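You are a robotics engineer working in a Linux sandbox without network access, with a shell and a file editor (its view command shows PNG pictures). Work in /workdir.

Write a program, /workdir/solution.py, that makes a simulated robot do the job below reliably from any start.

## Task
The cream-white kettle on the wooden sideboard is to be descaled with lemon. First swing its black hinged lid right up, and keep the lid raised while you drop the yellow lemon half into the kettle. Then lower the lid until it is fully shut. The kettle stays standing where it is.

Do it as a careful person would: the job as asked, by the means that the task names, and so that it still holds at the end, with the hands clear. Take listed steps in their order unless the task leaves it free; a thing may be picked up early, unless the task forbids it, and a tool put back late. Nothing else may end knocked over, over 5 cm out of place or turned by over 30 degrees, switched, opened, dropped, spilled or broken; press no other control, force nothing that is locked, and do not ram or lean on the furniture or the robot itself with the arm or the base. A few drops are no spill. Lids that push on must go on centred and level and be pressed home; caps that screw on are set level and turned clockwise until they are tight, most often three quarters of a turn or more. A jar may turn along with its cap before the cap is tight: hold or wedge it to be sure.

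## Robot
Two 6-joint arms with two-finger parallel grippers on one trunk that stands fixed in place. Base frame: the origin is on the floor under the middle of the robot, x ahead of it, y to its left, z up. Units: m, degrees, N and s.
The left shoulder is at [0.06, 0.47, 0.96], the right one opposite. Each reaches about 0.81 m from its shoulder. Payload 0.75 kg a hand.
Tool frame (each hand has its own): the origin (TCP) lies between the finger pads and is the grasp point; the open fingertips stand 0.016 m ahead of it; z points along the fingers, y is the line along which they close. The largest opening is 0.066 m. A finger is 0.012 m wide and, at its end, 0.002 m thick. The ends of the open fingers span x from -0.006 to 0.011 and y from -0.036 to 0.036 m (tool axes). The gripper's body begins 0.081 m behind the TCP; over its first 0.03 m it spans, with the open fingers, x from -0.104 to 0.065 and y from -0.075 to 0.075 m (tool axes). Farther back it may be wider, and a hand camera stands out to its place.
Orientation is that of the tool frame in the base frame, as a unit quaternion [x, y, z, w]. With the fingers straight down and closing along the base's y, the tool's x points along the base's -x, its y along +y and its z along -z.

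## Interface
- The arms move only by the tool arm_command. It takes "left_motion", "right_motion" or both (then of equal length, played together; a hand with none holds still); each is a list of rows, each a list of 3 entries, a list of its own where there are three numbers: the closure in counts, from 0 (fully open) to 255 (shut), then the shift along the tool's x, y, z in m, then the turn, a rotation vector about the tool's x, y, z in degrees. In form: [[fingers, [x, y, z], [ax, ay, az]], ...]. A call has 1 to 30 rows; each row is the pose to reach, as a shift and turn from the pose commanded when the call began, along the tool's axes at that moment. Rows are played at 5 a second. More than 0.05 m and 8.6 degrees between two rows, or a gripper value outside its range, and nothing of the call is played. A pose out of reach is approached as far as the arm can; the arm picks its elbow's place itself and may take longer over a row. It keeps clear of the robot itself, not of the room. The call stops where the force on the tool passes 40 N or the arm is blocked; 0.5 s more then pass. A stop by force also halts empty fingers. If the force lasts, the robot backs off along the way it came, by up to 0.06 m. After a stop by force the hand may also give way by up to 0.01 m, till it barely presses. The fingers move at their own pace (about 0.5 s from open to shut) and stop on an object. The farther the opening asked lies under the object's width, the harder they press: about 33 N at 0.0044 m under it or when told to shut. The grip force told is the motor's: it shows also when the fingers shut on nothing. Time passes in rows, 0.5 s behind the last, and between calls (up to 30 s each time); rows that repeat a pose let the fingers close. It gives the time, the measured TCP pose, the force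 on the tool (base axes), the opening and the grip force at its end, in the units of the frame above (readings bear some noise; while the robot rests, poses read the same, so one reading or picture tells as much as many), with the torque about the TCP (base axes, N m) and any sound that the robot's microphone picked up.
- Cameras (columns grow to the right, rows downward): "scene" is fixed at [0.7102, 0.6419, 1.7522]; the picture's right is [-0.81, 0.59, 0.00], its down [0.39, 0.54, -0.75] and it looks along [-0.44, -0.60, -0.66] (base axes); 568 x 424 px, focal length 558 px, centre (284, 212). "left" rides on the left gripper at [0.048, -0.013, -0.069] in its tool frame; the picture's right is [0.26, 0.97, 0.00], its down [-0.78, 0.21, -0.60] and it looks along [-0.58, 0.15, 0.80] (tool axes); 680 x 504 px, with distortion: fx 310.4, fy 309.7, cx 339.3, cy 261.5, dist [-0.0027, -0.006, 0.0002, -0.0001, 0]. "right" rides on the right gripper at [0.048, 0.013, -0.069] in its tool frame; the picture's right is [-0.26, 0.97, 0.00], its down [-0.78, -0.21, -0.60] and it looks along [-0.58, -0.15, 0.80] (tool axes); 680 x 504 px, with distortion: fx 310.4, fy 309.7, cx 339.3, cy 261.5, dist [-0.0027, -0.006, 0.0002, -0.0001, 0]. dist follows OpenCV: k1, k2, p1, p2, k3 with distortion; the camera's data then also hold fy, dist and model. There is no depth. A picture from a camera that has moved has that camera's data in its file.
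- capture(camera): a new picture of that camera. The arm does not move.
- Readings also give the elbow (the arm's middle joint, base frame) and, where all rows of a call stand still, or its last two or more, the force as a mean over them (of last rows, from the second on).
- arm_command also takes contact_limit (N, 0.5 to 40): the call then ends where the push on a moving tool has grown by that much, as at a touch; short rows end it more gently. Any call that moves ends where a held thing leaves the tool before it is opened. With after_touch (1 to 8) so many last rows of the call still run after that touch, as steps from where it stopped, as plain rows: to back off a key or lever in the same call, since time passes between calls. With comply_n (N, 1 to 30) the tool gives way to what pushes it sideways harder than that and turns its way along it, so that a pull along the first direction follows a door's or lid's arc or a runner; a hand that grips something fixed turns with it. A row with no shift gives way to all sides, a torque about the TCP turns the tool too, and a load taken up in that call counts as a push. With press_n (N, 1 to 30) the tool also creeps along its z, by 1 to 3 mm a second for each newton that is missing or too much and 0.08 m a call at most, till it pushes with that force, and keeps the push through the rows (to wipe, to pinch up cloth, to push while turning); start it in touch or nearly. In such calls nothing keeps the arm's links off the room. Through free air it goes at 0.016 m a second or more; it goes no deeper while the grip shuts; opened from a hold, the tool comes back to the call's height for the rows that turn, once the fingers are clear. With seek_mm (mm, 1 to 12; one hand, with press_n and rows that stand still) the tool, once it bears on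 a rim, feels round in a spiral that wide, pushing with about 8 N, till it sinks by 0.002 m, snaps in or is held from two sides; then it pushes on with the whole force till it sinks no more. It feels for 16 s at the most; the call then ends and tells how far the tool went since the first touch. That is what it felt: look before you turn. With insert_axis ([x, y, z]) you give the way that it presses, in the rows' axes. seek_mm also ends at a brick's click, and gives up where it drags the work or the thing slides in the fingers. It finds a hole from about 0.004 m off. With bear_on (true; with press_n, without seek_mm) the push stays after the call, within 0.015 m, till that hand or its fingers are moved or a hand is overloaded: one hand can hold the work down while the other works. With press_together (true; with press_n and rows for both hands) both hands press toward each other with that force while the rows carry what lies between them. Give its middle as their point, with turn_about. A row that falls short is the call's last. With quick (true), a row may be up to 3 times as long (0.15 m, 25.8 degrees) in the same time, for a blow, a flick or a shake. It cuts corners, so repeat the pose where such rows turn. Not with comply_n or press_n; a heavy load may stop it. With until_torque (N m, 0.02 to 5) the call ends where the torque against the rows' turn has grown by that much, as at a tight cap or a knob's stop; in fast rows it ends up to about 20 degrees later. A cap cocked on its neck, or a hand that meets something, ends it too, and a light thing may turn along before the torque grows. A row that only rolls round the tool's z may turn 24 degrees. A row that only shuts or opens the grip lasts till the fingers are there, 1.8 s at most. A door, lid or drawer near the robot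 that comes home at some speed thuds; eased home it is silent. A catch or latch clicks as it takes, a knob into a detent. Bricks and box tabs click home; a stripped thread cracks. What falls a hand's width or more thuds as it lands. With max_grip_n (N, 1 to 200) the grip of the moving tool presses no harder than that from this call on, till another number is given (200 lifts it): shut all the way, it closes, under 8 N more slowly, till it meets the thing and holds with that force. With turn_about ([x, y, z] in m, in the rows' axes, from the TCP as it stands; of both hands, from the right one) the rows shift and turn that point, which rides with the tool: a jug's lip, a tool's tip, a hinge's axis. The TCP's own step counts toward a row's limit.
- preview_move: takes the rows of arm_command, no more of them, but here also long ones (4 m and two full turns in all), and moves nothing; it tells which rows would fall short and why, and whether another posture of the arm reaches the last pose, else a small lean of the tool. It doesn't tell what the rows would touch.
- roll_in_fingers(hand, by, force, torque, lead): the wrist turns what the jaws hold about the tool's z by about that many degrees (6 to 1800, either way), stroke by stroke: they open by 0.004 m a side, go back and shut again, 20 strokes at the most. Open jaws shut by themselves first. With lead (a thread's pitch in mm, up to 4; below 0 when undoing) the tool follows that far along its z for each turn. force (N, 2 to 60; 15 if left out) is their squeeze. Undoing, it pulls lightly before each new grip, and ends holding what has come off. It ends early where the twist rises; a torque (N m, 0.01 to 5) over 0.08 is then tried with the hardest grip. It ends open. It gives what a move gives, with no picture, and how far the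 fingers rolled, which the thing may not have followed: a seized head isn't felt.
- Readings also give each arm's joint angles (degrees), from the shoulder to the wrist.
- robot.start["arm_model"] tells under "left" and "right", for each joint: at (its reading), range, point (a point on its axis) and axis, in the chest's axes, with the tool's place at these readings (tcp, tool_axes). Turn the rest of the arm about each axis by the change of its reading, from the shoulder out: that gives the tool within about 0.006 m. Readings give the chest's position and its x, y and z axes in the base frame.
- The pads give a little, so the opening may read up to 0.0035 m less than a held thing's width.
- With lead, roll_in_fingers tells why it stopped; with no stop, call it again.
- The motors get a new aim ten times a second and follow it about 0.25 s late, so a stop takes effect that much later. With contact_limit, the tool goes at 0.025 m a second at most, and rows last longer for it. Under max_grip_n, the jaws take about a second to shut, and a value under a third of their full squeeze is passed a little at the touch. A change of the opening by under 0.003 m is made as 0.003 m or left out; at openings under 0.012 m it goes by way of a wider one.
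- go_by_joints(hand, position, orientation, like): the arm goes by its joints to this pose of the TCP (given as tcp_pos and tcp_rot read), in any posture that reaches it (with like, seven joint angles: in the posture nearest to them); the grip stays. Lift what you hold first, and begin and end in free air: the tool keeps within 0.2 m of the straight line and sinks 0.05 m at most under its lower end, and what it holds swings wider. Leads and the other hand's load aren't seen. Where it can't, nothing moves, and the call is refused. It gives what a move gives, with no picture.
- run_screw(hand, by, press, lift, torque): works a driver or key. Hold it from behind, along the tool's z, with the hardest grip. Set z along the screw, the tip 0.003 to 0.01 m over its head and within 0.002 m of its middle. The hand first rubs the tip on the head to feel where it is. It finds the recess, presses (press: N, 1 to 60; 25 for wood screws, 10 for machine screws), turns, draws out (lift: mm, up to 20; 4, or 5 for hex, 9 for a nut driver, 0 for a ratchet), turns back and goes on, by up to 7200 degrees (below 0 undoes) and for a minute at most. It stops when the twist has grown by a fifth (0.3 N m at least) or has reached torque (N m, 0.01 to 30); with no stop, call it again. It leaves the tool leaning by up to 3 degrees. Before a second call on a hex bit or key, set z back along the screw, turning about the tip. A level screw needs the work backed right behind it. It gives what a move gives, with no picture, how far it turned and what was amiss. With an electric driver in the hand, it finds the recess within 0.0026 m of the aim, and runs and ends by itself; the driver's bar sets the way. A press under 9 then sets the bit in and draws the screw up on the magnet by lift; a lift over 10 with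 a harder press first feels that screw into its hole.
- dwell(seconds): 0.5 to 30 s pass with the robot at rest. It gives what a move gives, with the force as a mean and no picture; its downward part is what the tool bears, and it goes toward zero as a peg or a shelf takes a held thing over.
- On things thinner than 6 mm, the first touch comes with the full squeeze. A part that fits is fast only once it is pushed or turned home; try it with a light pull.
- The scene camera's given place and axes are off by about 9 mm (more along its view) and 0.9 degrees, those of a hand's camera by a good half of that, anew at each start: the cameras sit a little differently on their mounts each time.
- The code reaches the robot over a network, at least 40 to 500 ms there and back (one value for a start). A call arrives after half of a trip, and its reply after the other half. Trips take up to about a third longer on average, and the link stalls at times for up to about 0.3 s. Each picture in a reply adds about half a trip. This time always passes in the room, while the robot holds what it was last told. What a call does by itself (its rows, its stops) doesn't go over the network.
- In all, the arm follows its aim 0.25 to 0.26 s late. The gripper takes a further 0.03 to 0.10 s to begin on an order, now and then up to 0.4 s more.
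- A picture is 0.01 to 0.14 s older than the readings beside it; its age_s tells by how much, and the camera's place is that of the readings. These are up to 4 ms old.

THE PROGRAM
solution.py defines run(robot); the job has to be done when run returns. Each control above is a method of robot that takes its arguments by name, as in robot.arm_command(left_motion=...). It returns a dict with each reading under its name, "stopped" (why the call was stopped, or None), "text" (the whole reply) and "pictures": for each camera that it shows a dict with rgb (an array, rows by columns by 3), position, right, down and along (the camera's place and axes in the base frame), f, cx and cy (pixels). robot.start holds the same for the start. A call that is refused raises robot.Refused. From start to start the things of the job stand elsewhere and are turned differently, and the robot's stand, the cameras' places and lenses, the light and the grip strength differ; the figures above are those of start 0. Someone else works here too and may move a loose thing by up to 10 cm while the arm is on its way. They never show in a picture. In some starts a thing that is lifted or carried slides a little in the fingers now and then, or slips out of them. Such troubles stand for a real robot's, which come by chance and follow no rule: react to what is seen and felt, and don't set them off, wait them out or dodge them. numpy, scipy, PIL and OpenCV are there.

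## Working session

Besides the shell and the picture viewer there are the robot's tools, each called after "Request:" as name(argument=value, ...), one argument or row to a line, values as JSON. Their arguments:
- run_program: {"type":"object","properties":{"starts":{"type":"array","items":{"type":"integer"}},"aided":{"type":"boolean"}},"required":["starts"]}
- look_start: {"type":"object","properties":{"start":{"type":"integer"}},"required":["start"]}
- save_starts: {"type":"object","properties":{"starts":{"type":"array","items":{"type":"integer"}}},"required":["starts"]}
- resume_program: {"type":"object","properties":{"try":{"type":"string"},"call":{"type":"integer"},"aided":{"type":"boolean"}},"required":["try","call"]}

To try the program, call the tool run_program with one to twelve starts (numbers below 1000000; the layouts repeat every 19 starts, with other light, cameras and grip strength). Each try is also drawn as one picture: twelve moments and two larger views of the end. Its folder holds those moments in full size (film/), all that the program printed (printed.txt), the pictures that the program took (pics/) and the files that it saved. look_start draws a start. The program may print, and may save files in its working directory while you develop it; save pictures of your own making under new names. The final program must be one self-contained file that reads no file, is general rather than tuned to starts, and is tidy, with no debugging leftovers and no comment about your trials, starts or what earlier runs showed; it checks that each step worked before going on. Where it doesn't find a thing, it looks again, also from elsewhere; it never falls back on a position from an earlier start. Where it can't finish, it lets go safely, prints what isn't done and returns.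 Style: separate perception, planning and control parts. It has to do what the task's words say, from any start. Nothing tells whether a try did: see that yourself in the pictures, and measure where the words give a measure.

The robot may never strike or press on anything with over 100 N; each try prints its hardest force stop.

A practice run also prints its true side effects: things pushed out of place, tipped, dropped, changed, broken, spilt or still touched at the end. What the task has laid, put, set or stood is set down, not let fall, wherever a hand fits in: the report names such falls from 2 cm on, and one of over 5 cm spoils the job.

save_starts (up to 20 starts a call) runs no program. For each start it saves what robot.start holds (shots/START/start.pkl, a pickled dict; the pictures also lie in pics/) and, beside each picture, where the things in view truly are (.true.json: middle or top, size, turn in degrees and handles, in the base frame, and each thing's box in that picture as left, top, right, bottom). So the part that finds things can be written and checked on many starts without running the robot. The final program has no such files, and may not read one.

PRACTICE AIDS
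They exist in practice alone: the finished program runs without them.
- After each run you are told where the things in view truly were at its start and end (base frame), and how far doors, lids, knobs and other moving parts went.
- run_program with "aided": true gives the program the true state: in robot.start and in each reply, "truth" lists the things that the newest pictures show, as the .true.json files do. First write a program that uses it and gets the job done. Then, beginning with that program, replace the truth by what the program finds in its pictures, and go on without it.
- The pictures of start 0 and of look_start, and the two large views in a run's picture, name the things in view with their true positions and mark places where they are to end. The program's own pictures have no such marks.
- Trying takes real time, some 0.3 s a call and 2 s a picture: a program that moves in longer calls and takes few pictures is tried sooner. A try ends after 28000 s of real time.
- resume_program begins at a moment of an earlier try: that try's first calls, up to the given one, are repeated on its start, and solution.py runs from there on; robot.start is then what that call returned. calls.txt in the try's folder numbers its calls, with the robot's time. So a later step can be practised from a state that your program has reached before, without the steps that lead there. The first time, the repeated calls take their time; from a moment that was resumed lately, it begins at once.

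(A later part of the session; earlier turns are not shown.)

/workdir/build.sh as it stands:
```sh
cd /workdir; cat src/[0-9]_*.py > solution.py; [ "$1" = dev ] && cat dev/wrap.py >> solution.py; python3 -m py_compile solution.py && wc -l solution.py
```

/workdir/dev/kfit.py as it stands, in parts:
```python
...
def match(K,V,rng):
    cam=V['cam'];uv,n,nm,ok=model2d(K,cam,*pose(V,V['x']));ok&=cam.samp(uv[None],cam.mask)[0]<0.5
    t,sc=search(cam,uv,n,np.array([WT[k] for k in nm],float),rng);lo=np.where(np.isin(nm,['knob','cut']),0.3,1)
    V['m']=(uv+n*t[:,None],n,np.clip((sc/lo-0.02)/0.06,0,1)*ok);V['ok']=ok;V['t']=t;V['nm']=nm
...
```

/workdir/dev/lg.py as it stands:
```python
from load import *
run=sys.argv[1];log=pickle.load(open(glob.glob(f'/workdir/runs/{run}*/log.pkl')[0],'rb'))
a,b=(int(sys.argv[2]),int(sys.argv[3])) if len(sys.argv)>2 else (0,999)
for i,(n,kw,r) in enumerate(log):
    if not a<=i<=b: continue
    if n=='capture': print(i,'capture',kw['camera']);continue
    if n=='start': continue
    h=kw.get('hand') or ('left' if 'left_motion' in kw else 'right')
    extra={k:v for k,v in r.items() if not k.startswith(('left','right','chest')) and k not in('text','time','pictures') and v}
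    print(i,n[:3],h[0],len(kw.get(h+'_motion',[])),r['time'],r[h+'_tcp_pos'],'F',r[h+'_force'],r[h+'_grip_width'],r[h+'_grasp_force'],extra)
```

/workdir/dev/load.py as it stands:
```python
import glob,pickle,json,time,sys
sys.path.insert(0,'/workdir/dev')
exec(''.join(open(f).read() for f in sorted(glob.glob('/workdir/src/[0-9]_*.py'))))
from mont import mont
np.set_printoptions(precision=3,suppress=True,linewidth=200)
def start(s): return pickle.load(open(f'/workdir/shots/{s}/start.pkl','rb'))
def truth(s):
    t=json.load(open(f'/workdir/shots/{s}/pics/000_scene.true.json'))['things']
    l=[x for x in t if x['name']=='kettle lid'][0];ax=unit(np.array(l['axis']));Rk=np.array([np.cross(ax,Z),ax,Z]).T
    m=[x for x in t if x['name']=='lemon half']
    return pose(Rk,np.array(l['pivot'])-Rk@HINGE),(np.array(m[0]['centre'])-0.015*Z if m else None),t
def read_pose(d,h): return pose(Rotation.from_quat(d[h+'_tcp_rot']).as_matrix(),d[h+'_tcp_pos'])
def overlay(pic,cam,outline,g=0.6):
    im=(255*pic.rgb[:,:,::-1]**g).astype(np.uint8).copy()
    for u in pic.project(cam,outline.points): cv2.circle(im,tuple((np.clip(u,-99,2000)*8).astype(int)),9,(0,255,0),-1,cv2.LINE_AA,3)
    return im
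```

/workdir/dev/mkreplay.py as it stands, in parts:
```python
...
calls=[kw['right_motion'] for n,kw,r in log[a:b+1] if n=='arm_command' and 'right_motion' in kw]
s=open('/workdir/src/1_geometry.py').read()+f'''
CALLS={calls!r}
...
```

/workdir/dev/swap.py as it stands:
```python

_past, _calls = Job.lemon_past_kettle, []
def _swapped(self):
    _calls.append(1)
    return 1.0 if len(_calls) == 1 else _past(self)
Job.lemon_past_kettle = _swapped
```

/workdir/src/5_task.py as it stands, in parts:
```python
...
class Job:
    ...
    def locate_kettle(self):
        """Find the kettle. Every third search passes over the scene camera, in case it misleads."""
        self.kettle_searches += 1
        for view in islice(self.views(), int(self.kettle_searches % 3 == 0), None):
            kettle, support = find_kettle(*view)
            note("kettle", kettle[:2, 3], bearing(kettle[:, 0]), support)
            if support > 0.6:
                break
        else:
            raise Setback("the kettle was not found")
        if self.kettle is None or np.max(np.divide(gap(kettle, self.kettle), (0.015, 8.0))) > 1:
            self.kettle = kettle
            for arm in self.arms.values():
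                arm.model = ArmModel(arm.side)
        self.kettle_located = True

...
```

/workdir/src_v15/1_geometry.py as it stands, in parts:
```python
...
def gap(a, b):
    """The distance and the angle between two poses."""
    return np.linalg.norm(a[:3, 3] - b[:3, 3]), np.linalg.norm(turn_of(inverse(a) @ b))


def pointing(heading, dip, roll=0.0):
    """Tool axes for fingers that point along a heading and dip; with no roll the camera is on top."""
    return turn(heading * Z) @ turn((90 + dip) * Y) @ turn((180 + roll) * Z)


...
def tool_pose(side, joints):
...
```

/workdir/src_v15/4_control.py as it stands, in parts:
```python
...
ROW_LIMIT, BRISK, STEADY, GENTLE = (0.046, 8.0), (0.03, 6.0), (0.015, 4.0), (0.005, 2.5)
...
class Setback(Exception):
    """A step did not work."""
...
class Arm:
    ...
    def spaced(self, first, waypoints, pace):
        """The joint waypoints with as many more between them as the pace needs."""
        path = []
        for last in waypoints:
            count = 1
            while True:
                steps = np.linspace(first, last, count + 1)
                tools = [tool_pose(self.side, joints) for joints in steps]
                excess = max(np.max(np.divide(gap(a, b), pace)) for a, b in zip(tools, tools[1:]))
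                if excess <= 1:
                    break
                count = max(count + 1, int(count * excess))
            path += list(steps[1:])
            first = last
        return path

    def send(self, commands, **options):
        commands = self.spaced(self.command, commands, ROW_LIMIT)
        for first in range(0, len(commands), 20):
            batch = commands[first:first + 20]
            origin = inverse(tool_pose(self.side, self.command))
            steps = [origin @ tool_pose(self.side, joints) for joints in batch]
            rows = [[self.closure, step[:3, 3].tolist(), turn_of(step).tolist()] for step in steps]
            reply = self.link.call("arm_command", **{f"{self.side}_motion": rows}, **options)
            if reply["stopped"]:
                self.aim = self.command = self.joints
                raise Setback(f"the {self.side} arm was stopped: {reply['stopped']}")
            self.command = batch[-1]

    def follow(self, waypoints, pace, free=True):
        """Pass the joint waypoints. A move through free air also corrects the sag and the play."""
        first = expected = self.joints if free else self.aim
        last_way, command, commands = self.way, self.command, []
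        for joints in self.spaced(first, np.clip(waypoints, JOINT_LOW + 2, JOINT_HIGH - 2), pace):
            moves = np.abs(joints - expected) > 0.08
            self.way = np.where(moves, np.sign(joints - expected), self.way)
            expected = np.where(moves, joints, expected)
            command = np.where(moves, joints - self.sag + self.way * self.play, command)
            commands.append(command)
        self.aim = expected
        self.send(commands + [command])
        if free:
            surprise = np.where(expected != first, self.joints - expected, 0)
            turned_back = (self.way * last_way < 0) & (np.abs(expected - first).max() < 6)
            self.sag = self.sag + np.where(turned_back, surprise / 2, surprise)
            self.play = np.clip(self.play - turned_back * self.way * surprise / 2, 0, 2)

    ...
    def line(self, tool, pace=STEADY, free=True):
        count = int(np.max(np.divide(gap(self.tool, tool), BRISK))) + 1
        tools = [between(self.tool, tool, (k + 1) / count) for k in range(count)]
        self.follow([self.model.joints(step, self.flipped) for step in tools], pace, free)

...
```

```bash
cd /workdir; python3 dev/lg.py 031_start233 21 39 | cut -c1-420; python3 - <<'E'
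import pickle,numpy as np
log=pickle.load(open('/workdir/runs/031_start233/log.pkl','rb'))
for i in (28,31,37,46): print(i,log[i][2]['text'][-520:],'\n')
E
grep -l "as far as\|short\|reach" runs/02[3-9]_*/calls.txt runs/030_*/calls.txt 2>/dev/null | wc -l
```

```text
21 arm r 20 52.3 [0.4659, -0.3024, 1.2477] F [-0.7, -0.3, 2.8] 0.0659 0.1 {'truth': [{'name': 'kettle lid', 'centre': [0.436, 0.006, 1.099], 'handles': [[0.437, 0.022, 1.122]], 'moves': 'turns', 'axis': [1.0, -0.06, 0.0], 'pivot': [0.432, -0.052, 1.099], 'now': -0.0, 'shut_open': [0.0, 82.0]}, {'name': 'lemon half', 'centre': [0.39, 0.203, 0.915], 'size': [0.058, 0.058, 0.03], 'yaw': 133.0, 'tilt': 0, 'foot_top_z': [
22 arm r 17 55.2 [0.421, -0.0465, 1.1903] F [5.8, 7.0, 13.7] 0.0659 0.0 {'truth': [{'name': 'kettle lid', 'centre': [0.436, 0.006, 1.099], 'handles': [[0.437, 0.022, 1.122]], 'moves': 'turns', 'axis': [1.0, -0.06, 0.0], 'pivot': [0.432, -0.052, 1.099], 'now': -0.0, 'shut_open': [0.0, 82.0]}, {'name': 'lemon half', 'centre': [0.39, 0.203, 0.915], 'size': [0.058, 0.058, 0.03], 'yaw': 133.0, 'tilt': 0, 'foot_top_z': [0.
23 capture right
24 arm r 3 57.5 [0.4041, -0.0475, 1.198] F [0.2, -2.2, -9.2] 0.0659 0.0 {'truth': [{'name': 'kettle lid', 'centre': [0.436, 0.006, 1.099], 'handles': [[0.437, 0.022, 1.122]], 'moves': 'turns', 'axis': [1.0, -0.06, 0.0], 'pivot': [0.432, -0.052, 1.099], 'now': -0.0, 'shut_open': [0.0, 82.0]}, {'name': 'lemon half', 'centre': [0.39, 0.203, 0.915], 'size': [0.058, 0.058, 0.03], 'yaw': 133.0, 'tilt': 0, 'foot_top_z': [0.
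25 arm r 3 58.7 [0.3905, -0.0558, 1.2197] F [2.2, 3.3, -6.0] 0.0659 0.0 {'truth': [{'name': 'kettle lid', 'centre': [0.436, 0.006, 1.099], 'handles': [[0.437, 0.022, 1.122]], 'moves': 'turns', 'axis': [1.0, -0.06, 0.0], 'pivot': [0.432, -0.052, 1.099], 'now': -0.0, 'shut_open': [0.0, 82.0]}, {'name': 'lemon half', 'centre': [0.39, 0.203, 0.915], 'size': [0.058, 0.058, 0.03], 'yaw': 133.0, 'tilt': 0, 'foot_top_z': [0.
26 arm r 3 59.9 [0.3979, -0.06, 1.2181] F [3.5, 11.5, 11.1] 0.0659 0.0 {'truth': [{'name': 'kettle lid', 'centre': [0.436, 0.006, 1.099], 'handles': [[0.437, 0.022, 1.122]], 'moves': 'turns', 'axis': [1.0, -0.06, 0.0], 'pivot': [0.432, -0.052, 1.099], 'now': -0.0, 'shut_open': [0.0, 82.0]}, {'name': 'lemon half', 'centre': [0.39, 0.203, 0.915], 'size': [0.058, 0.058, 0.03], 'yaw': 133.0, 'tilt': 0, 'foot_top_z': [0.9
27 arm r 4 61.2 [0.4192, -0.0437, 1.1946] F [-7.2, -16.6, -8.7] 0.0659 0.0 {'truth': [{'name': 'kettle lid', 'centre': [0.436, 0.006, 1.099], 'handles': [[0.437, 0.022, 1.122]], 'moves': 'turns', 'axis': [1.0, -0.06, 0.0], 'pivot': [0.432, -0.052, 1.099], 'now': -0.0, 'shut_open': [0.0, 82.0]}, {'name': 'lemon half', 'centre': [0.39, 0.203, 0.915], 'size': [0.058, 0.058, 0.03], 'yaw': 133.0, 'tilt': 0, 'foot_top_z': 
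28 arm r 11 62.1 [0.4197, -0.043, 1.1963] F [-8.6, -21.6, -10.1] 0.0659 0.1 {'truth': [{'name': 'kettle lid', 'centre': [0.436, 0.006, 1.099], 'handles': [[0.437, 0.022, 1.122]], 'moves': 'turns', 'axis': [1.0, -0.06, 0.0], 'pivot': [0.432, -0.052, 1.099], 'now': -0.0, 'shut_open': [0.0, 82.0]}, {'name': 'lemon half', 'centre': [0.39, 0.203, 0.915], 'size': [0.058, 0.058, 0.03], 'yaw': 133.0, 'tilt': 0, 'foot_top_z':
29 capture right
30 arm r 11 63.6 [0.4198, -0.0429, 1.1965] F [-7.6, -20.6, -8.1] 0.0659 0.0 {'truth': [{'name': 'kettle lid', 'centre': [0.436, 0.006, 1.099], 'handles': [[0.437, 0.022, 1.122]], 'moves': 'turns', 'axis': [1.0, -0.06, 0.0], 'pivot': [0.432, -0.052, 1.099], 'now': -0.0, 'shut_open': [0.0, 82.0]}, {'name': 'lemon half', 'centre': [0.39, 0.203, 0.915], 'size': [0.058, 0.058, 0.03], 'yaw': 133.0, 'tilt': 0, 'foot_top_z':
31 arm r 20 68.2 [0.2187, -0.5584, 1.0974] F [5.3, 2.4, 8.3] 0.0659 0.0 {'truth': [{'name': 'kettle lid', 'centre': [0.437, 0.006, 1.099], 'handles': [[0.437, 0.022, 1.122]], 'moves': 'turns', 'axis': [1.0, -0.06, 0.0], 'pivot': [0.432, -0.052, 1.099], 'now': -0.0, 'shut_open': [0.0, 82.0]}, {'name': 'lemon half', 'centre': [0.39, 0.203, 0.915], 'size': [0.058, 0.058, 0.03], 'yaw': 133.0, 'tilt': 0, 'foot_top_z': [0.
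32 arm r 3 69.4 [0.1696, -0.587, 1.0926] F [5.3, -0.7, 8.2] 0.0659 0.1 {'truth': [{'name': 'kettle lid', 'centre': [0.437, 0.006, 1.099], 'handles': [[0.437, 0.022, 1.122]], 'moves': 'turns', 'axis': [1.0, -0.06, 0.0], 'pivot': [0.432, -0.052, 1.099], 'now': -0.0, 'shut_open': [0.0, 82.0]}, {'name': 'lemon half', 'centre': [0.39, 0.203, 0.915], 'size': [0.058, 0.058, 0.03], 'yaw': 133.0, 'tilt': 0, 'foot_top_z': [0.9
33 arm l 4 71.0 [0.4355, 0.0278, 1.1168] F [-2.9, 8.8, -1.4] 0.0659 0.1 {'truth': [{'name': 'kettle lid', 'centre': [0.436, 0.006, 1.099], 'handles': [[0.437, 0.022, 1.122]], 'moves': 'turns', 'axis': [1.0, -0.06, 0.0], 'pivot': [0.432, -0.052, 1.099], 'now': -0.0, 'shut_open': [0.0, 82.0]}, {'name': 'lemon half', 'centre': [0.39, 0.203, 0.915], 'size': [0.058, 0.058, 0.03], 'yaw': 133.0, 'tilt': 0, 'foot_top_z': [0.
34 arm l 5 72.5 [0.4294, 0.0295, 1.1552] F [6.0, -15.3, 0.7] 0.0659 0.1 {'truth': [{'name': 'kettle lid', 'centre': [0.436, 0.006, 1.099], 'handles': [[0.437, 0.022, 1.122]], 'moves': 'turns', 'axis': [1.0, -0.06, 0.0], 'pivot': [0.432, -0.052, 1.099], 'now': -0.0, 'shut_open': [0.0, 82.0]}, {'name': 'lemon half', 'centre': [0.39, 0.203, 0.915], 'size': [0.058, 0.058, 0.03], 'yaw': 133.0, 'tilt': 0, 'foot_top_z': [0.
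35 arm l 9 74.9 [0.3567, 0.0722, 1.2118] F [6.1, -15.5, 6.6] 0.0659 0.1 {'truth': [{'name': 'kettle lid', 'centre': [0.436, 0.006, 1.099], 'handles': [[0.437, 0.022, 1.122]], 'moves': 'turns', 'axis': [1.0, -0.06, 0.0], 'pivot': [0.432, -0.052, 1.099], 'now': -0.0, 'shut_open': [0.0, 82.0]}, {'name': 'lemon half', 'centre': [0.39, 0.203, 0.915], 'size': [0.058, 0.058, 0.03], 'yaw': 133.0, 'tilt': 0, 'foot_top_z': [0.
36 arm l 20 79.5 [0.3246, 0.4893, 1.5027] F [0.5, -2.3, -8.2] 0.0659 0.1 {'truth': [{'name': 'kettle lid', 'centre': [0.436, 0.006, 1.099], 'handles': [[0.437, 0.022, 1.122]], 'moves': 'turns', 'axis': [1.0, -0.06, 0.0], 'pivot': [0.432, -0.052, 1.099], 'now': -0.0, 'shut_open': [0.0, 82.0]}, {'name': 'lemon half', 'centre': [0.39, 0.203, 0.915], 'size': [0.058, 0.058, 0.03], 'yaw': 133.0, 'tilt': 0, 'foot_top_z': [0
37 arm r 20 80.9 [0.2136, -0.5369, 1.1015] F [-3.0, -0.8, -8.8] 0.0659 0.1 {'truth': [{'name': 'kettle lid', 'centre': [0.436, 0.006, 1.099], 'handles': [[0.437, 0.022, 1.122]], 'moves': 'turns', 'axis': [1.0, -0.06, 0.0], 'pivot': [0.432, -0.052, 1.099], 'now': -0.0, 'shut_open': [0.0, 82.0]}, {'name': 'lemon half', 'centre': [0.39, 0.203, 0.915], 'size': [0.058, 0.058, 0.03], 'yaw': 133.0, 'tilt': 0, 'foot_top_z': 
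38 arm r 20 83.8 [0.1081, -0.4388, 1.0183] F [1.0, 4.8, 6.5] 0.0659 0.2 {'truth': [{'name': 'kettle lid', 'centre': [0.436, 0.006, 1.099], 'handles': [[0.437, 0.022, 1.122]], 'moves': 'turns', 'axis': [1.0, -0.06, 0.0], 'pivot': [0.432, -0.052, 1.099], 'now': -0.0, 'shut_open': [0.0, 82.0]}, {'name': 'lemon half', 'centre': [0.39, 0.203, 0.915], 'size': [0.058, 0.058, 0.03], 'yaw': 133.0, 'tilt': 0, 'foot_top_z': [0.
39 arm r 1 84.5 [0.1084, -0.4386, 1.0181] F [-3.8, 5.9, 5.2] 0.0659 0.1 {'truth': [{'name': 'kettle lid', 'centre': [0.436, 0.006, 1.099], 'handles': [[0.437, 0.022, 1.122]], 'moves': 'turns', 'axis': [1.0, -0.06, 0.0], 'pivot': [0.432, -0.052, 1.099], 'now': -0.0, 'shut_open': [0.0, 82.0]}, {'name': 'lemon half', 'centre': [0.39, 0.203, 0.915], 'size': [0.058, 0.058, 0.03], 'yaw': 133.0, 'tilt': 0, 'foot_top_z': [0.
28 -21.6, -10.1]
right_ft_torque: [0.08, 0.46, 0.1]
right_grip_width: 0.0659
right_grasp_force: 0.1
right_joint angles: [65.9, 36.6, 0.0, 23.7, -50.6, 94.3, -110.8]
right_elbow: [0.1529, -0.2631, 1.165]
right hand out of reach, approached as far as the arm can: row 1 (row 1: the arm would meet the other arm; short by 0.012 m and 2.0 degrees)
right joints allow a turn about the tool's z of: [0.0, -60.0]
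chest position: [-0.0001, 0.0001, 0.96]
chest axes: [[1.0, 0.0, 0.0001], [0.0, 1.0, -0.0001], [-0.0001, 0.0001, 1.0]] 

31 : [0.2187, -0.5584, 1.0974]
right_tcp_rot: [0.873, -0.384, 0.275, 0.121]
right_force: [5.3, 2.4, 8.3]
right_ft_torque: [-0.02, 0.15, -0.11]
right_grip_width: 0.0659
right_grasp_force: 0.0
right_joint angles: [-3.0, -54.1, 0.0, 129.2, -24.1, 79.5, -136.5]
right_elbow: [-0.1481, -0.459, 1.184]
right joints allow a turn about the tool's z of: [310.0, -30.0]
the left wrist leant on something, up to 11 N
chest position: [-0.0001, 0.0001, 0.96]
chest axes: [[1.0, 0.0, 0.0001], [0.0, 1.0, -0.0001], [-0.0001, 0.0001, 1.0]] 

37 rce: [-3.0, -0.8, -8.8]
right_ft_torque: [0.07, 0.37, -0.08]
right_grip_width: 0.0659
right_grasp_force: 0.1
right_joint angles: [-26.3, -60.3, 0.0, 130.2, 2.4, 74.3, -174.8]
right_elbow: [-0.1469, -0.368, 1.16]
right hand out of reach, approached as far as the arm can: row 4 (row 4: joint 6 at its end (1 is at the shoulder); short by 0.021 m and 8.0 degrees)
right joints allow a turn about the tool's z of: [350.0, 0.0]
chest position: [0.0, 0.0, 0.96]
chest axes: [[1.0, 0.0, 0.0], [0.0, 1.0, 0.0], [0.0, 0.0, 1.0]] 

46 right_force: [-3.0, 2.5, -0.4]
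right_ft_torque: [-0.16, 0.09, -0.04]
right_grip_width: 0.0659
right_grasp_force: 0.0
right_joint angles: [105.8, -63.8, 0.0, 142.4, -17.8, 111.6, 1.1]
right_elbow: [0.126, -0.704, 1.146]
right hand out of reach, approached as far as the arm can: row 1 (row 1: the arm would meet the robot's body; short by 0.027 m and 3.0 degrees)
right joints allow a turn about the tool's z of: [50.0, 0.0]
chest position: [0.0, 0.0, 0.96]
chest axes: [[1.0, 0.0, 0.0], [0.0, 1.0, 0.0], [0.0, 0.0, 1.0]] 

0
```

```bash
cd /workdir; python3 - <<'E'
import pickle,glob,re,collections
C=collections.Counter();n=0
for f in sorted(glob.glob('runs/02[3-9]_*/log.pkl')+glob.glob('runs/030*/log.pkl')+glob.glob('runs/031_start204/log.pkl')):
    log=pickle.load(open(f,'rb'));n+=1
    for i,(nm,kw,r) in enumerate(log):
        for l in r.get('text','').split('\n'):
            if 'reach' in l or 'short' in l: print(f[5:17],i,len(kw.get('right_motion',kw.get('left_motion',[]))),l[:170])
            elif nm!='start' and not re.match(r'^(time|left_|right_|chest|(left|right) joints allow|truth)',l): C[re.sub(r'[\d.]+','#',l)[:90]]+=1
print(n);print(*C.most_common(20),sep='\n')
log=pickle.load(open('runs/031_start233/log.pkl','rb'))
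print({k:v for k,v in log[28][2].items() if k not in('text','truth')})
E
```

```text
029_start214 98 11 left hand out of reach, approached as far as the arm can: row 2 (row 2: the arm would meet the other arm; short by 0.012 m and 2.0 degrees)
50
('taken', 1180)
('stops so far: #, the hardest at # N', 195)
('heard: thud', 52)
('heard: click', 50)
('stopped in row # (left hand): the force on the tool passed its limit at # N (the readings ', 6)
('stopped in row # (right hand): the held thing left the tool; the commanded pose is now the', 3)
('stopped in row # (left hand): the held thing left the tool; the commanded pose is now the ', 3)
('stopped in row # (right hand): the force on the tool passed its limit at # N (the readings', 1)
{'stopped': None, 'time': 62.1, 'left_tcp_pos': [0.4354, 0.0285, 1.1172], 'left_tcp_rot': [0.785, 0.004, 0.619, 0.032], 'left_force': [-4.6, 3.9, 1.6], 'left_ft_torque': [0.03, 0.0, 0.23], 'left_grip_width': 0.0225, 'left_grasp_force': 32.4, 'left_joint angles': [67.3, 23.2, 0.0, 76.2, 100.3, -63.3, 97.2], 'left_elbow': [0.127, 0.3109, 1.212], 'right_tcp_pos': [0.4197, -0.043, 1.1963], 'right_tcp_rot': [0.878, -0.151, 0.453, -0.027], 'right_force': [-8.6, -21.6, -10.1], 'right_ft_torque': [0.08, 0.46, 0.1], 'right_grip_width': 0.0659, 'right_grasp_force': 0.1, 'right_joint angles': [65.9, 36.6, 0.0, 23.7, -50.6, 94.3, -110.8], 'right_elbow': [0.1529, -0.2631, 1.165], 'right hand out of reach, approached as far as the arm can': 'row 1 (row 1: the arm would meet the other arm; short by 0.012 m and 2.0 degrees)', "right joints allow a turn about the tool's z of": [0.0, -60.0], 'chest position': [-0.0001, 0.0001, 0.96], 'chest axes': [[1.0, 0.0, 0.0001], [0.0, 1.0, -0.0001], [-0.0001, 0.0001, 1.0]], 'pictures': {}}
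```

```bash
cd /workdir; python3 - <<'E'
p='src/4_control.py';s=open(p).read()
old='''            self.command = batch[-1]

'''
new='''            self.command = batch[-1]
            if "out of reach" in reply["text"]:
                self.command = self.joints - self.sag + self.way * self.play
                if apart(tool_pose(self.side, self.command), tool_pose(self.side, batch[-1]), (0.015, 6.0)) > 1:
                    self.aim = self.joints
                    raise Setback(f"the {self.side} arm does not reach its aim")

'''
assert s.count(old)==1
s=s.replace(old,new)
s=s.replace("self.sag = self.sag + np.where(turned_back, surprise / 2, surprise)","self.sag = np.clip(self.sag + np.where(turned_back, surprise / 2, surprise), -6, 6)")
s=s.replace("max(np.max(np.divide(gap(a, b), pace)) for a, b in zip(tools, tools[1:]))","max(apart(a, b, pace) for a, b in zip(tools, tools[1:]))")
s=s.replace("int(np.max(np.divide(gap(self.tool, tool), BRISK))) + 1","int(apart(self.tool, tool, BRISK)) + 1")
open(p,'w').write(s)
p='src/1_geometry.py';s=open(p).read()
s=s.replace('''def pointing(''','''def apart(a, b, limits):
    """The gap between two poses as a multiple of a distance or of an angle, whichever is more."""
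    return np.max(np.divide(gap(a, b), limits))


def pointing(''');open(p,'w').write(s)
p='src/5_task.py';s=open(p).read()
s=s.replace("np.max(np.divide(gap(kettle, self.kettle), (0.015, 8.0))) > 1","apart(kettle, self.kettle, (0.015, 8.0)) > 1");open(p,'w').write(s)
E
grep -n "np.divide" src/*.py; sh build.sh dev; cat dev/swap.py >> solution.py
```

```text
src/1_geometry.py:106:    return np.max(np.divide(gap(a, b), limits))
src/3_planning.py:185:        alike = sum(np.exp(-np.sum(np.divide(gap(tool, other), (0.04, 45.0)) ** 2)) for other in failed)
1651 solution.py
```

Request:
run_program(
  starts=[233],
  aided=true,
)

```text
start 233: the program ran to its end; ended at 276 s after 135 calls; force stops 0; side effects: none; picture: runs/032_start233/film.png
truly, at the start (base frame, m): kettle lid middle [0.436, 0.006, 1.099], turned to -0.0 degrees (shut 0.0, open 82.0); lemon half middle [0.39, 0.203, 0.915], turned 133.0 degrees; kettle middle [0.434, -0.022, 0.998], turned -94.0 degrees; tea cup middle [0.4, 0.521, 0.944], turned 0.0 degrees; tea cup middle [0.4, 0.401, 0.944], turned 5.0 degrees; capsule knob middle [0.51, -0.51, 1.02], turned to -0.0 degrees (shut 0.0, open 360.0); toy capsule middle [0.562, -0.44, 1.182], turned 0.0 degrees; toy capsule middle [0.563, -0.501, 1.182], turned -1.0 degrees; toy capsule middle [0.562, -0.377, 1.182], turned 7.0 degrees; tea cup middle [0.51, 0.451, 0.944], turned 0.0 degrees; brass token middle [0.38, -0.31, 0.905], turned -160.0 degrees; toy capsule middle [0.62, -0.44, 1.182], turned -4.0 degrees; brass token middle [0.38, -0.27, 0.905], turned 73.0 degrees; token tray middle [0.38, -0.27, 0.906], turned 0.0 degrees; toy capsule middle [0.622, -0.376, 1.182], turned -1.0 degrees; green tea bottle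 cap middle [0.64, 0.47, 1.111], turned -90.0 degrees
truly, at the end (base frame, m): kettle lid middle [0.438, 0.001, 1.099], turned to -0.0 degrees (shut 0.0, open 82.0); lemon half middle [0.445, -0.034, 0.932], turned 154.0 degrees; kettle middle [0.434, -0.026, 0.998], turned -98.0 degrees; toy capsule middle [0.563, -0.501, 1.182], turned -1.0 degrees; toy capsule middle [0.562, -0.44, 1.182], turned 0.0 degrees; toy capsule middle [0.562, -0.564, 1.182], turned 2.0 degrees; toy capsule middle [0.562, -0.377, 1.182], turned 7.0 degrees; toy capsule middle [0.62, -0.5, 1.182], turned -3.0 degrees; toy capsule middle [0.62, -0.44, 1.182], turned -4.0 degrees; toy capsule middle [0.621, -0.563, 1.182], turned 3.0 degrees
truly, parts that move: kettle lid turns from 0 (shut) to 82 (open) degrees: -0 at the start, -0 to 82 on the way, -0 at the end; capsule knob turns from 0 (shut) to 360 (open) degrees: -0 at the start, -0 to -0 on the way, -0 at the end; beer ticket key slides from 0 (shut) to 4 (open) mm: -0 at the start, -0 to -0 on the way, -0 at the end; kettle switch turns from 0 (shut) to 14 (open) degrees: -0 at the start, -0 to -0 on the way, 0 at the end; guest stick drawer slides from 0 (shut) to 320 (open) mm: 0 at the start, 0 to 0 on the way, 0 at the end; candle drawer slides from 0 (shut) to 320 (open) mm: 0 at the start, 0 to 0 on the way, 0 at the end
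Setback: the right arm does not reach its aim.
```

```bash
cd /workdir; cp -r src src_v16; sh build.sh dev; echo 'FAULTS = ["carry", "rim", "knob"]' >> solution.py; cat dev/fault.py >> solution.py
```

```text
1651 solution.py
```

Request:
run_program(
  starts=[218,214,206,224,235,200,202,216],
  aided=true,
)

```text
start 218: the program ran to its end; ended at 308 s after 169 calls; force stops 0; side effects: none; picture: runs/033_start218/film.png
truly, at the start (base frame, m): kettle lid middle [0.433, 0.062, 1.099], turned to -0.0 degrees (shut 0.0, open 82.0); lemon half middle [0.416, 0.22, 0.915], turned -143.0 degrees; kettle middle [0.461, 0.061, 0.998], turned 0.0 degrees; tea cup middle [0.4, 0.441, 0.944], turned 5.0 degrees; capsule knob middle [0.51, -0.46, 1.02], turned to -0.0 degrees (shut 0.0, open 360.0); tea cup middle [0.4, 0.561, 0.944], turned 0.0 degrees; toy capsule middle [0.563, -0.451, 1.182], turned -1.0 degrees; toy capsule middle [0.562, -0.514, 1.182], turned 2.0 degrees; toy capsule middle [0.562, -0.39, 1.182], turned 0.0 degrees; toy capsule middle [0.562, -0.327, 1.182], turned 7.0 degrees; tea cup middle [0.51, 0.491, 0.944], turned 0.0 degrees; beer ticket key middle [0.436, -0.755, 1.17], slid to -0.0 (shut 0.0, open 0.004); toy capsule middle [0.62, -0.45, 1.182], turned -3.0 degrees; toy capsule middle [0.621, -0.513, 1.182], turned 3.0 degrees; toy capsule middle [0.62, -0.39, 1.182], turned -4.0 degrees; brass token middle [0.38, -0.26, 0.905], turned -160.0 degrees
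truly, at the end (base frame, m): kettle lid middle [0.436, 0.06, 1.099], turned to -0.0 degrees (shut 0.0, open 82.0); kettle middle [0.464, 0.058, 0.998], turned -2.0 degrees; tea cup middle [0.4, 0.441, 0.944], turned 5.0 degrees; tea cup middle [0.4, 0.561, 0.944], turned 0.0 degrees; tea cup middle [0.51, 0.491, 0.944], turned 0.0 degrees
truly, parts that move: kettle lid turns from 0 (shut) to 82 (open) degrees: -0 at the start, -0 to 82 on the way, -0 at the end; capsule knob turns from 0 (shut) to 360 (open) degrees: -0 at the start, -0 to -0 on the way, -0 at the end; beer ticket key slides from 0 (shut) to 4 (open) mm: -0 at the start, -0 to -0 on the way, -0 at the end; candle drawer slides from 0 (shut) to 320 (open) mm: 0 at the start, 0 to 0 on the way, 0 at the end; kettle switch turns from 0 (shut) to 14 (open) degrees: -0 at the start, -0 to -0 on the way, 0 at the end; guest stick drawer slides from 0 (shut) to 320 (open) mm: 0 at the start, 0 to 0 on the way, 0 at the end
FAULT rim
Setback: the lemon is not in the fingers.
Setback: the lemon was not found.
Setback: the lemon was not found.
Setback: the lemon was not found.
Setback: the lemon was not found.
Setback: the lemon was not found.
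Setback: the lemon was not found.
Setback: the lemon was not found.
Not done: the lemon was not seen to go into the kettle.

start 214: the program ran to its end; ended at 284 s after 170 calls; force stops 0; side effects: none; picture: runs/033_start214/film.png
truly, at the start (base frame, m): kettle lid middle [0.436, 0.006, 1.099], turned to -0.0 degrees (shut 0.0, open 82.0); lemon half middle [0.39, 0.203, 0.915], turned 133.0 degrees; kettle middle [0.434, -0.022, 0.998], turned -94.0 degrees; tea cup middle [0.4, 0.521, 0.944], turned 0.0 degrees; tea cup middle [0.4, 0.401, 0.944], turned 5.0 degrees; capsule knob middle [0.51, -0.51, 1.02], turned to -0.0 degrees (shut 0.0, open 360.0); toy capsule middle [0.562, -0.44, 1.182], turned 0.0 degrees; toy capsule middle [0.563, -0.501, 1.182], turned -1.0 degrees; toy capsule middle [0.562, -0.377, 1.182], turned 7.0 degrees; tea cup middle [0.51, 0.451, 0.944], turned 0.0 degrees; brass token middle [0.38, -0.31, 0.905], turned -160.0 degrees; toy capsule middle [0.62, -0.44, 1.182], turned -4.0 degrees; brass token middle [0.38, -0.27, 0.905], turned 73.0 degrees; token tray middle [0.38, -0.27, 0.906], turned 0.0 degrees; toy capsule middle [0.622, -0.376, 1.182], turned -1.0 degrees; green tea bottle cap middle [0.64, 0.47, 1.111], turned -90.0 degrees
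truly, at the end (base frame, m): kettle lid middle [0.439, 0.001, 1.099], turned to -0.0 degrees (shut 0.0, open 82.0); kettle middle [0.434, -0.027, 0.998], turned -98.0 degrees; tea cup middle [0.4, 0.401, 0.944], turned 5.0 degrees; ramen ticket key middle [0.436, -0.805, 1.37], slid to -0.0 (shut 0.0, open 0.004); tea cup middle [0.4, 0.521, 0.944], turned 0.0 degrees; toy capsule middle [0.563, -0.501, 1.182], turned -1.0 degrees; edamame ticket key middle [0.436, -0.805, 1.27], slid to -0.0 (shut 0.0, open 0.004); toy capsule middle [0.562, -0.44, 1.182], turned 0.0 degrees; toy capsule middle [0.562, -0.564, 1.182], turned 2.0 degrees; tea cup middle [0.51, 0.451, 0.944], turned 0.0 degrees; toy capsule middle [0.562, -0.377, 1.182], turned 7.0 degrees; green tea bottle cap middle [0.64, 0.47, 1.111], turned -90.0 degrees; toy capsule middle [0.62, -0.5, 1.182], turned -3.0 degrees; toy capsule middle [0.62, -0.44, 1.182], turned -4.0 degrees
truly, parts that move: kettle lid turns from 0 (shut) to 82 (open) degrees: -0 at the start, -0 to 82 on the way, -0 at the end; capsule knob turns from 0 (shut) to 360 (open) degrees: -0 at the start, -0 to -0 on the way, -0 at the end; kettle switch turns from 0 (shut) to 14 (open) degrees: -0 at the start, -0 to -0 on the way, 0 at the end; candle drawer slides from 0 (shut) to 320 (open) mm: 0 at the start, 0 to 0 on the way, 0 at the end; guest stick drawer slides from 0 (shut) to 320 (open) mm: 0 at the start, 0 to 0 on the way, 0 at the end; ramen ticket key slides from 0 (shut) to 4 (open) mm: -0 at the start, -0 to -0 on the way, -0 at the end; edamame ticket key slides from 0 (shut) to 4 (open) mm: -0 at the start, -0 to -0 on the way, -0 at the end
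FAULT rim
Setback: the lemon is not in the fingers.
Setback: the lemon was not found.
Setback: the lemon was not found.
Setback: the lemon was not found.
Setback: the lemon was not found.
Setback: the lemon was not found.
Setback: the lemon was not found.
Setback: the lemon was not found.
Not done: the lemon was not seen to go into the kettle.

start 206: the program ran to its end; ended at 308 s after 175 calls; force stops 0; side effects: none; picture: runs/033_start206/film.png
truly, at the start (base frame, m): kettle lid middle [0.444, -0.002, 1.099], turned to -0.0 degrees (shut 0.0, open 82.0); lemon half middle [0.416, 0.28, 0.915], turned -178.0 degrees; kettle middle [0.472, -0.003, 0.998], turned -1.0 degrees; tea cup middle [0.45, 0.475, 0.944], turned 5.0 degrees; capsule knob middle [0.56, -0.46, 1.02], turned to -0.0 degrees (shut 0.0, open 360.0); tea cup middle [0.45, 0.595, 0.944], turned 0.0 degrees; toy capsule middle [0.613, -0.451, 1.182], turned -1.0 degrees; toy capsule middle [0.612, -0.39, 1.182], turned 0.0 degrees; beer ticket key middle [0.486, -0.755, 1.17], slid to -0.0 (shut 0.0, open 0.004); toy capsule middle [0.612, -0.327, 1.182], turned 7.0 degrees; tea cup middle [0.56, 0.525, 0.944], turned 0.0 degrees; brass token middle [0.43, -0.22, 0.905], turned 73.0 degrees; toy capsule middle [0.67, -0.39, 1.182], turned -4.0 degrees; token tray middle [0.43, -0.22, 0.906], turned 0.0 degrees; green tea bottle cap middle [0.69, 0.52, 1.111], turned -90.0 degrees; toy capsule middle [0.672, -0.326, 1.182], turned -1.0 degrees
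truly, at the end (base frame, m): kettle lid middle [0.445, -0.007, 1.099], turned to -0.0 degrees (shut 0.0, open 82.0); kettle middle [0.473, -0.009, 0.998], turned -4.0 degrees; tea cup middle [0.45, 0.475, 0.944], turned 5.0 degrees; tea cup middle [0.45, 0.595, 0.944], turned 0.0 degrees
truly, parts that move: kettle lid turns from 0 (shut) to 82 (open) degrees: -0 at the start, -0 to 82 on the way, -0 at the end; capsule knob turns from 0 (shut) to 360 (open) degrees: -0 at the start, -0 to -0 on the way, -0 at the end; beer ticket key slides from 0 (shut) to 4 (open) mm: -0 at the start, -0 to -0 on the way, -0 at the end; candle drawer slides from 0 (shut) to 320 (open) mm: 0 at the start, 0 to 0 on the way, 0 at the end; kettle switch turns from 0 (shut) to 14 (open) degrees: -0 at the start, -0 to -0 on the way, 0 at the end; guest stick drawer slides from 0 (shut) to 320 (open) mm: 0 at the start, 0 to 0 on the way, 0 at the end
FAULT rim
Setback: the lemon is not in the fingers.
Setback: the lemon was not found.
Setback: the lemon was not found.
Setback: the lemon was not found.
Setback: the lemon was not found.
Setback: the lemon was not found.
Setback: the lemon was not found.
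Setback: the lemon was not found.
Not done: the lemon was not seen to go into the kettle.

start 224: the program ran to its end; ended at 331 s after 167 calls; force stops 0; side effects: none; picture: runs/033_start224/film.png
truly, at the start (base frame, m): kettle lid middle [0.388, 0.021, 1.099], turned to -0.0 degrees (shut 0.0, open 82.0); lemon half middle [0.354, 0.193, 0.915], turned -5.0 degrees; kettle middle [0.416, 0.02, 0.998], turned 0.0 degrees; tea cup middle [0.355, 0.52, 0.944], turned 0.0 degrees; tea cup middle [0.355, 0.4, 0.944], turned 5.0 degrees; capsule knob middle [0.51, -0.46, 1.02], turned to -0.0 degrees (shut 0.0, open 360.0); toy capsule middle [0.563, -0.451, 1.182], turned -1.0 degrees; toy capsule middle [0.562, -0.514, 1.182], turned 2.0 degrees; toy capsule middle [0.562, -0.39, 1.182], turned 0.0 degrees; tea cup middle [0.465, 0.45, 0.944], turned 0.0 degrees; toy capsule middle [0.562, -0.327, 1.182], turned 7.0 degrees; beer ticket key middle [0.436, -0.755, 1.17], slid to -0.0 (shut 0.0, open 0.004); toy capsule middle [0.62, -0.45, 1.182], turned -3.0 degrees; toy capsule middle [0.621, -0.513, 1.182], turned 3.0 degrees; toy capsule middle [0.62, -0.39, 1.182], turned -4.0 degrees; edamame ticket key middle [0.436, -0.755, 1.27], slid to -0.0 (shut 0.0, open 0.004)
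truly, at the end (base frame, m): kettle lid middle [0.388, 0.02, 1.099], turned to -0.0 degrees (shut 0.0, open 82.0); kettle middle [0.416, 0.019, 0.998], turned 0.0 degrees; tea cup middle [0.355, 0.4, 0.944], turned 5.0 degrees; tea cup middle [0.465, 0.45, 0.944], turned 0.0 degrees; teapot lid middle [0.575, 0.246, 1.029], turned -90.0 degrees
truly, parts that move: kettle lid turns from 0 (shut) to 82 (open) degrees: -0 at the start, -0 to 82 on the way, -0 at the end; capsule knob turns from 0 (shut) to 360 (open) degrees: -0 at the start, -0 to -0 on the way, -0 at the end; beer ticket key slides from 0 (shut) to 4 (open) mm: -0 at the start, -0 to -0 on the way, -0 at the end; edamame ticket key slides from 0 (shut) to 4 (open) mm: -0 at the start, -0 to -0 on the way, -0 at the end; candle drawer slides from 0 (shut) to 320 (open) mm: 0 at the start, 0 to 0 on the way, 0 at the end; kettle switch turns from 0 (shut) to 14 (open) degrees: -0 at the start, -0 to -0 on the way, 0 at the end; guest stick drawer slides from 0 (shut) to 320 (open) mm: 0 at the start, 0 to 0 on the way, 0 at the end
FAULT rim
Setback: the lemon is not in the fingers.
Setback: the lemon was not found.
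Setback: the lemon was not found.
Setback: the lemon was not found.
Setback: the lemon was not found.
Setback: the lemon was not found.
Setback: the lemon was not found.
Setback: the lemon was not found.
Not done: the lemon was not seen to go into the kettle.

start 235: the program ran to its end; ended at 366 s after 175 calls; force stops 0; side effects: lemon half on the floor; picture: runs/033_start235/film.png
truly, at the start (base frame, m): kettle lid middle [0.433, 0.064, 1.099], turned to -0.0 degrees (shut 0.0, open 82.0); lemon half middle [0.427, 0.239, 0.915], turned 103.0 degrees; kettle middle [0.461, 0.063, 0.998], turned 0.0 degrees; tea cup middle [0.4, 0.443, 0.944], turned 5.0 degrees; capsule knob middle [0.51, -0.46, 1.02], turned to -0.0 degrees (shut 0.0, open 360.0); tea cup middle [0.4, 0.563, 0.944], turned 0.0 degrees; toy capsule middle [0.563, -0.451, 1.182], turned -1.0 degrees; toy capsule middle [0.562, -0.514, 1.182], turned 2.0 degrees; toy capsule middle [0.562, -0.39, 1.182], turned 0.0 degrees; toy capsule middle [0.562, -0.327, 1.182], turned 7.0 degrees; tea cup middle [0.51, 0.493, 0.944], turned 0.0 degrees; beer ticket key middle [0.436, -0.755, 1.17], slid to -0.0 (shut 0.0, open 0.004); toy capsule middle [0.62, -0.45, 1.182], turned -3.0 degrees; toy capsule middle [0.621, -0.513, 1.182], turned 3.0 degrees; toy capsule middle [0.62, -0.39, 1.182], turned -4.0 degrees; edamame ticket key middle [0.436, -0.755, 1.27], slid to -0.0 (shut 0.0, open 0.004)
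truly, at the end (base frame, m): kettle lid middle [0.435, 0.06, 1.099], turned to -0.0 degrees (shut 0.0, open 82.0); kettle middle [0.463, 0.057, 0.998], turned -4.0 degrees; tea cup middle [0.4, 0.443, 0.944], turned 5.0 degrees; tea cup middle [0.4, 0.563, 0.944], turned 0.0 degrees; tea cup middle [0.51, 0.493, 0.944], turned 0.0 degrees
truly, parts that move: kettle lid turns from 0 (shut) to 82 (open) degrees: -0 at the start, -0 to 82 on the way, -0 at the end; capsule knob turns from 0 (shut) to 360 (open) degrees: -0 at the start, -0 to -0 on the way, -0 at the end; beer ticket key slides from 0 (shut) to 4 (open) mm: -0 at the start, -0 to -0 on the way, -0 at the end; edamame ticket key slides from 0 (shut) to 4 (open) mm: -0 at the start, -0 to -0 on the way, -0 at the end; candle drawer slides from 0 (shut) to 320 (open) mm: 0 at the start, 0 to 0 on the way, 0 at the end; kettle switch turns from 0 (shut) to 14 (open) degrees: -0 at the start, -0 to -0 on the way, 0 at the end; guest stick drawer slides from 0 (shut) to 320 (open) mm: 0 at the start, 0 to 0 on the way, 0 at the end
FAULT rim
Setback: the lemon is not in the fingers.
Setback: the lemon was not found.
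Setback: the lemon was not found.
Setback: the lemon was not found.
Setback: the lemon was not found.
Setback: the lemon was not found.
Setback: the lemon was not found.
Setback: the lemon was not found.
Not done: the lemon was not seen to go into the kettle.

start 200: the program ran to its end; ended at 281 s after 137 calls; force stops 0; side effects: none; picture: runs/033_start200/film.png
truly, at the start (base frame, m): kettle lid middle [0.433, 0.066, 1.099], turned to -0.0 degrees (shut 0.0, open 82.0); lemon half middle [0.438, 0.265, 0.915], turned -82.0 degrees; kettle middle [0.461, 0.065, 0.998], turned 0.0 degrees; tea cup middle [0.4, 0.445, 0.944], turned 5.0 degrees; capsule knob middle [0.51, -0.46, 1.02], turned to -0.0 degrees (shut 0.0, open 360.0); tea cup middle [0.4, 0.565, 0.944], turned 0.0 degrees; toy capsule middle [0.563, -0.451, 1.182], turned -1.0 degrees; toy capsule middle [0.562, -0.514, 1.182], turned 2.0 degrees; toy capsule middle [0.562, -0.39, 1.182], turned 0.0 degrees; toy capsule middle [0.562, -0.327, 1.182], turned 7.0 degrees; tea cup middle [0.51, 0.495, 0.944], turned 0.0 degrees; beer ticket key middle [0.436, -0.755, 1.17], slid to -0.0 (shut 0.0, open 0.004); toy capsule middle [0.62, -0.45, 1.182], turned -3.0 degrees; toy capsule middle [0.621, -0.513, 1.182], turned 3.0 degrees; toy capsule middle [0.62, -0.39, 1.182], turned -4.0 degrees; brass token middle [0.38, -0.26, 0.905], turned -160.0 degrees
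truly, at the end (base frame, m): kettle lid middle [0.436, 0.061, 1.099], turned to -0.0 degrees (shut 0.0, open 82.0); lemon half middle [0.431, 0.052, 0.933], turned -36.0 degrees; kettle middle [0.464, 0.059, 0.998], turned -4.0 degrees
truly, parts that move: kettle lid turns from 0 (shut) to 82 (open) degrees: -0 at the start, -0 to 82 on the way, -0 at the end; capsule knob turns from 0 (shut) to 360 (open) degrees: -0 at the start, -0 to -0 on the way, -0 at the end; beer ticket key slides from 0 (shut) to 4 (open) mm: -0 at the start, -0 to -0 on the way, -0 at the end; candle drawer slides from 0 (shut) to 320 (open) mm: 0 at the start, 0 to 0 on the way, 0 at the end; kettle switch turns from 0 (shut) to 14 (open) degrees: -0 at the start, -0 to -0 on the way, 0 at the end; guest stick drawer slides from 0 (shut) to 320 (open) mm: 0 at the start, 0 to 0 on the way, 0 at the end
Setback: the lemon has moved.
FAULT carry
Setback: the lemon is not in the fingers.

start 202: the program ran to its end; ended at 241 s after 129 calls; force stops 0; side effects: none; picture: runs/033_start202/film.png
truly, at the start (base frame, m): kettle lid middle [0.377, 0.085, 1.099], turned to -0.0 degrees (shut 0.0, open 82.0); lemon half middle [0.342, 0.318, 0.915], turned 163.0 degrees; kettle middle [0.374, 0.057, 0.998], turned -96.0 degrees; tea cup middle [0.328, 0.45, 0.944], turned 5.0 degrees; tea cup middle [0.328, 0.57, 0.944], turned 0.0 degrees; capsule knob middle [0.51, -0.41, 1.02], turned to -0.0 degrees (shut 0.0, open 360.0); tea cup middle [0.438, 0.5, 0.944], turned 0.0 degrees; beer ticket key middle [0.436, -0.705, 1.17], slid to -0.0 (shut 0.0, open 0.004); teapot lid middle [0.548, 0.296, 1.029], turned -90.0 degrees; green tea bottle cap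 middle [0.64, 0.57, 1.111], turned -90.0 degrees; teapot middle [0.548, 0.3, 0.959], turned -90.0 degrees; brass token middle [0.38, -0.21, 0.905], turned -160.0 degrees; green tea bottle middle [0.64, 0.57, 1.009], turned -90.0 degrees; brass token middle [0.38, -0.17, 0.905], turned 73.0 degrees; token tray middle [0.38, -0.17, 0.906], turned 0.0 degrees; candle drawer middle [0.443, 0.485, 0.757], slid to 0.0 (shut 0.0, open 0.32)
truly, at the end (base frame, m): kettle lid middle [0.378, 0.083, 1.099], turned to -0.0 degrees (shut 0.0, open 82.0); lemon half middle [0.386, 0.048, 0.933], turned 162.0 degrees; kettle middle [0.374, 0.056, 0.998], turned -96.0 degrees; toy capsule middle [0.562, -0.464, 1.182], turned 2.0 degrees; toy capsule middle [0.563, -0.401, 1.182], turned -1.0 degrees; toy capsule middle [0.562, -0.34, 1.182], turned 0.0 degrees; toy capsule middle [0.621, -0.463, 1.182], turned 3.0 degrees; toy capsule middle [0.62, -0.4, 1.182], turned -3.0 degrees
truly, parts that move: kettle lid turns from 0 (shut) to 82 (open) degrees: -0 at the start, -0 to 82 on the way, -0 at the end; capsule knob turns from 0 (shut) to 360 (open) degrees: -0 at the start, -0 to -0 on the way, -0 at the end; beer ticket key slides from 0 (shut) to 4 (open) mm: -0 at the start, -0 to -0 on the way, -0 at the end; candle drawer slides from 0 (shut) to 320 (open) mm: 0 at the start, 0 to 0 on the way, 0 at the end; kettle switch turns from 0 (shut) to 14 (open) degrees: -0 at the start, -0 to -0 on the way, 0 at the end; guest stick drawer slides from 0 (shut) to 320 (open) mm: 0 at the start, 0 to 0 on the way, 0 at the end
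FAULT carry
Setback: the lemon is not in the fingers.

start 216: the program ran to its end; ended at 286 s after 144 calls; force stops 0; side effects: none; picture: runs/033_start216/film.png
truly, at the start (base frame, m): kettle lid middle [0.433, 0.064, 1.099], turned to -0.0 degrees (shut 0.0, open 82.0); lemon half middle [0.427, 0.239, 0.915], turned 103.0 degrees; kettle middle [0.461, 0.063, 0.998], turned 0.0 degrees; tea cup middle [0.4, 0.443, 0.944], turned 5.0 degrees; capsule knob middle [0.51, -0.46, 1.02], turned to -0.0 degrees (shut 0.0, open 360.0); tea cup middle [0.4, 0.563, 0.944], turned 0.0 degrees; toy capsule middle [0.563, -0.451, 1.182], turned -1.0 degrees; toy capsule middle [0.562, -0.514, 1.182], turned 2.0 degrees; toy capsule middle [0.562, -0.39, 1.182], turned 0.0 degrees; toy capsule middle [0.562, -0.327, 1.182], turned 7.0 degrees; tea cup middle [0.51, 0.493, 0.944], turned 0.0 degrees; beer ticket key middle [0.436, -0.755, 1.17], slid to -0.0 (shut 0.0, open 0.004); toy capsule middle [0.62, -0.45, 1.182], turned -3.0 degrees; toy capsule middle [0.62, -0.39, 1.182], turned -4.0 degrees; brass token middle [0.38, -0.26, 0.905], turned -160.0 degrees; green tea bottle cap middle [0.64, 0.52, 1.111], turned -90.0 degrees
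truly, at the end (base frame, m): kettle lid middle [0.436, 0.062, 1.099], turned to -0.0 degrees (shut 0.0, open 82.0); kettle middle [0.464, 0.06, 0.998], turned -2.0 degrees; tea cup middle [0.4, 0.443, 0.944], turned 5.0 degrees
truly, parts that move: kettle lid turns from 0 (shut) to 82 (open) degrees: -0 at the start, -0 to 82 on the way, -0 at the end; capsule knob turns from 0 (shut) to 360 (open) degrees: -0 at the start, -0 to -0 on the way, -0 at the end; beer ticket key slides from 0 (shut) to 4 (open) mm: -0 at the start, -0 to -0 on the way, -0 at the end; candle drawer slides from 0 (shut) to 320 (open) mm: 0 at the start, 0 to 0 on the way, 0 at the end; kettle switch turns from 0 (shut) to 14 (open) degrees: -0 at the start, -0 to -0 on the way, 0 at the end; guest stick drawer slides from 0 (shut) to 320 (open) mm: 0 at the start, 0 to 0 on the way, 0 at the end
Setback: the lemon has moved.
FAULT carry
Setback: the lemon is not in the fingers.
```

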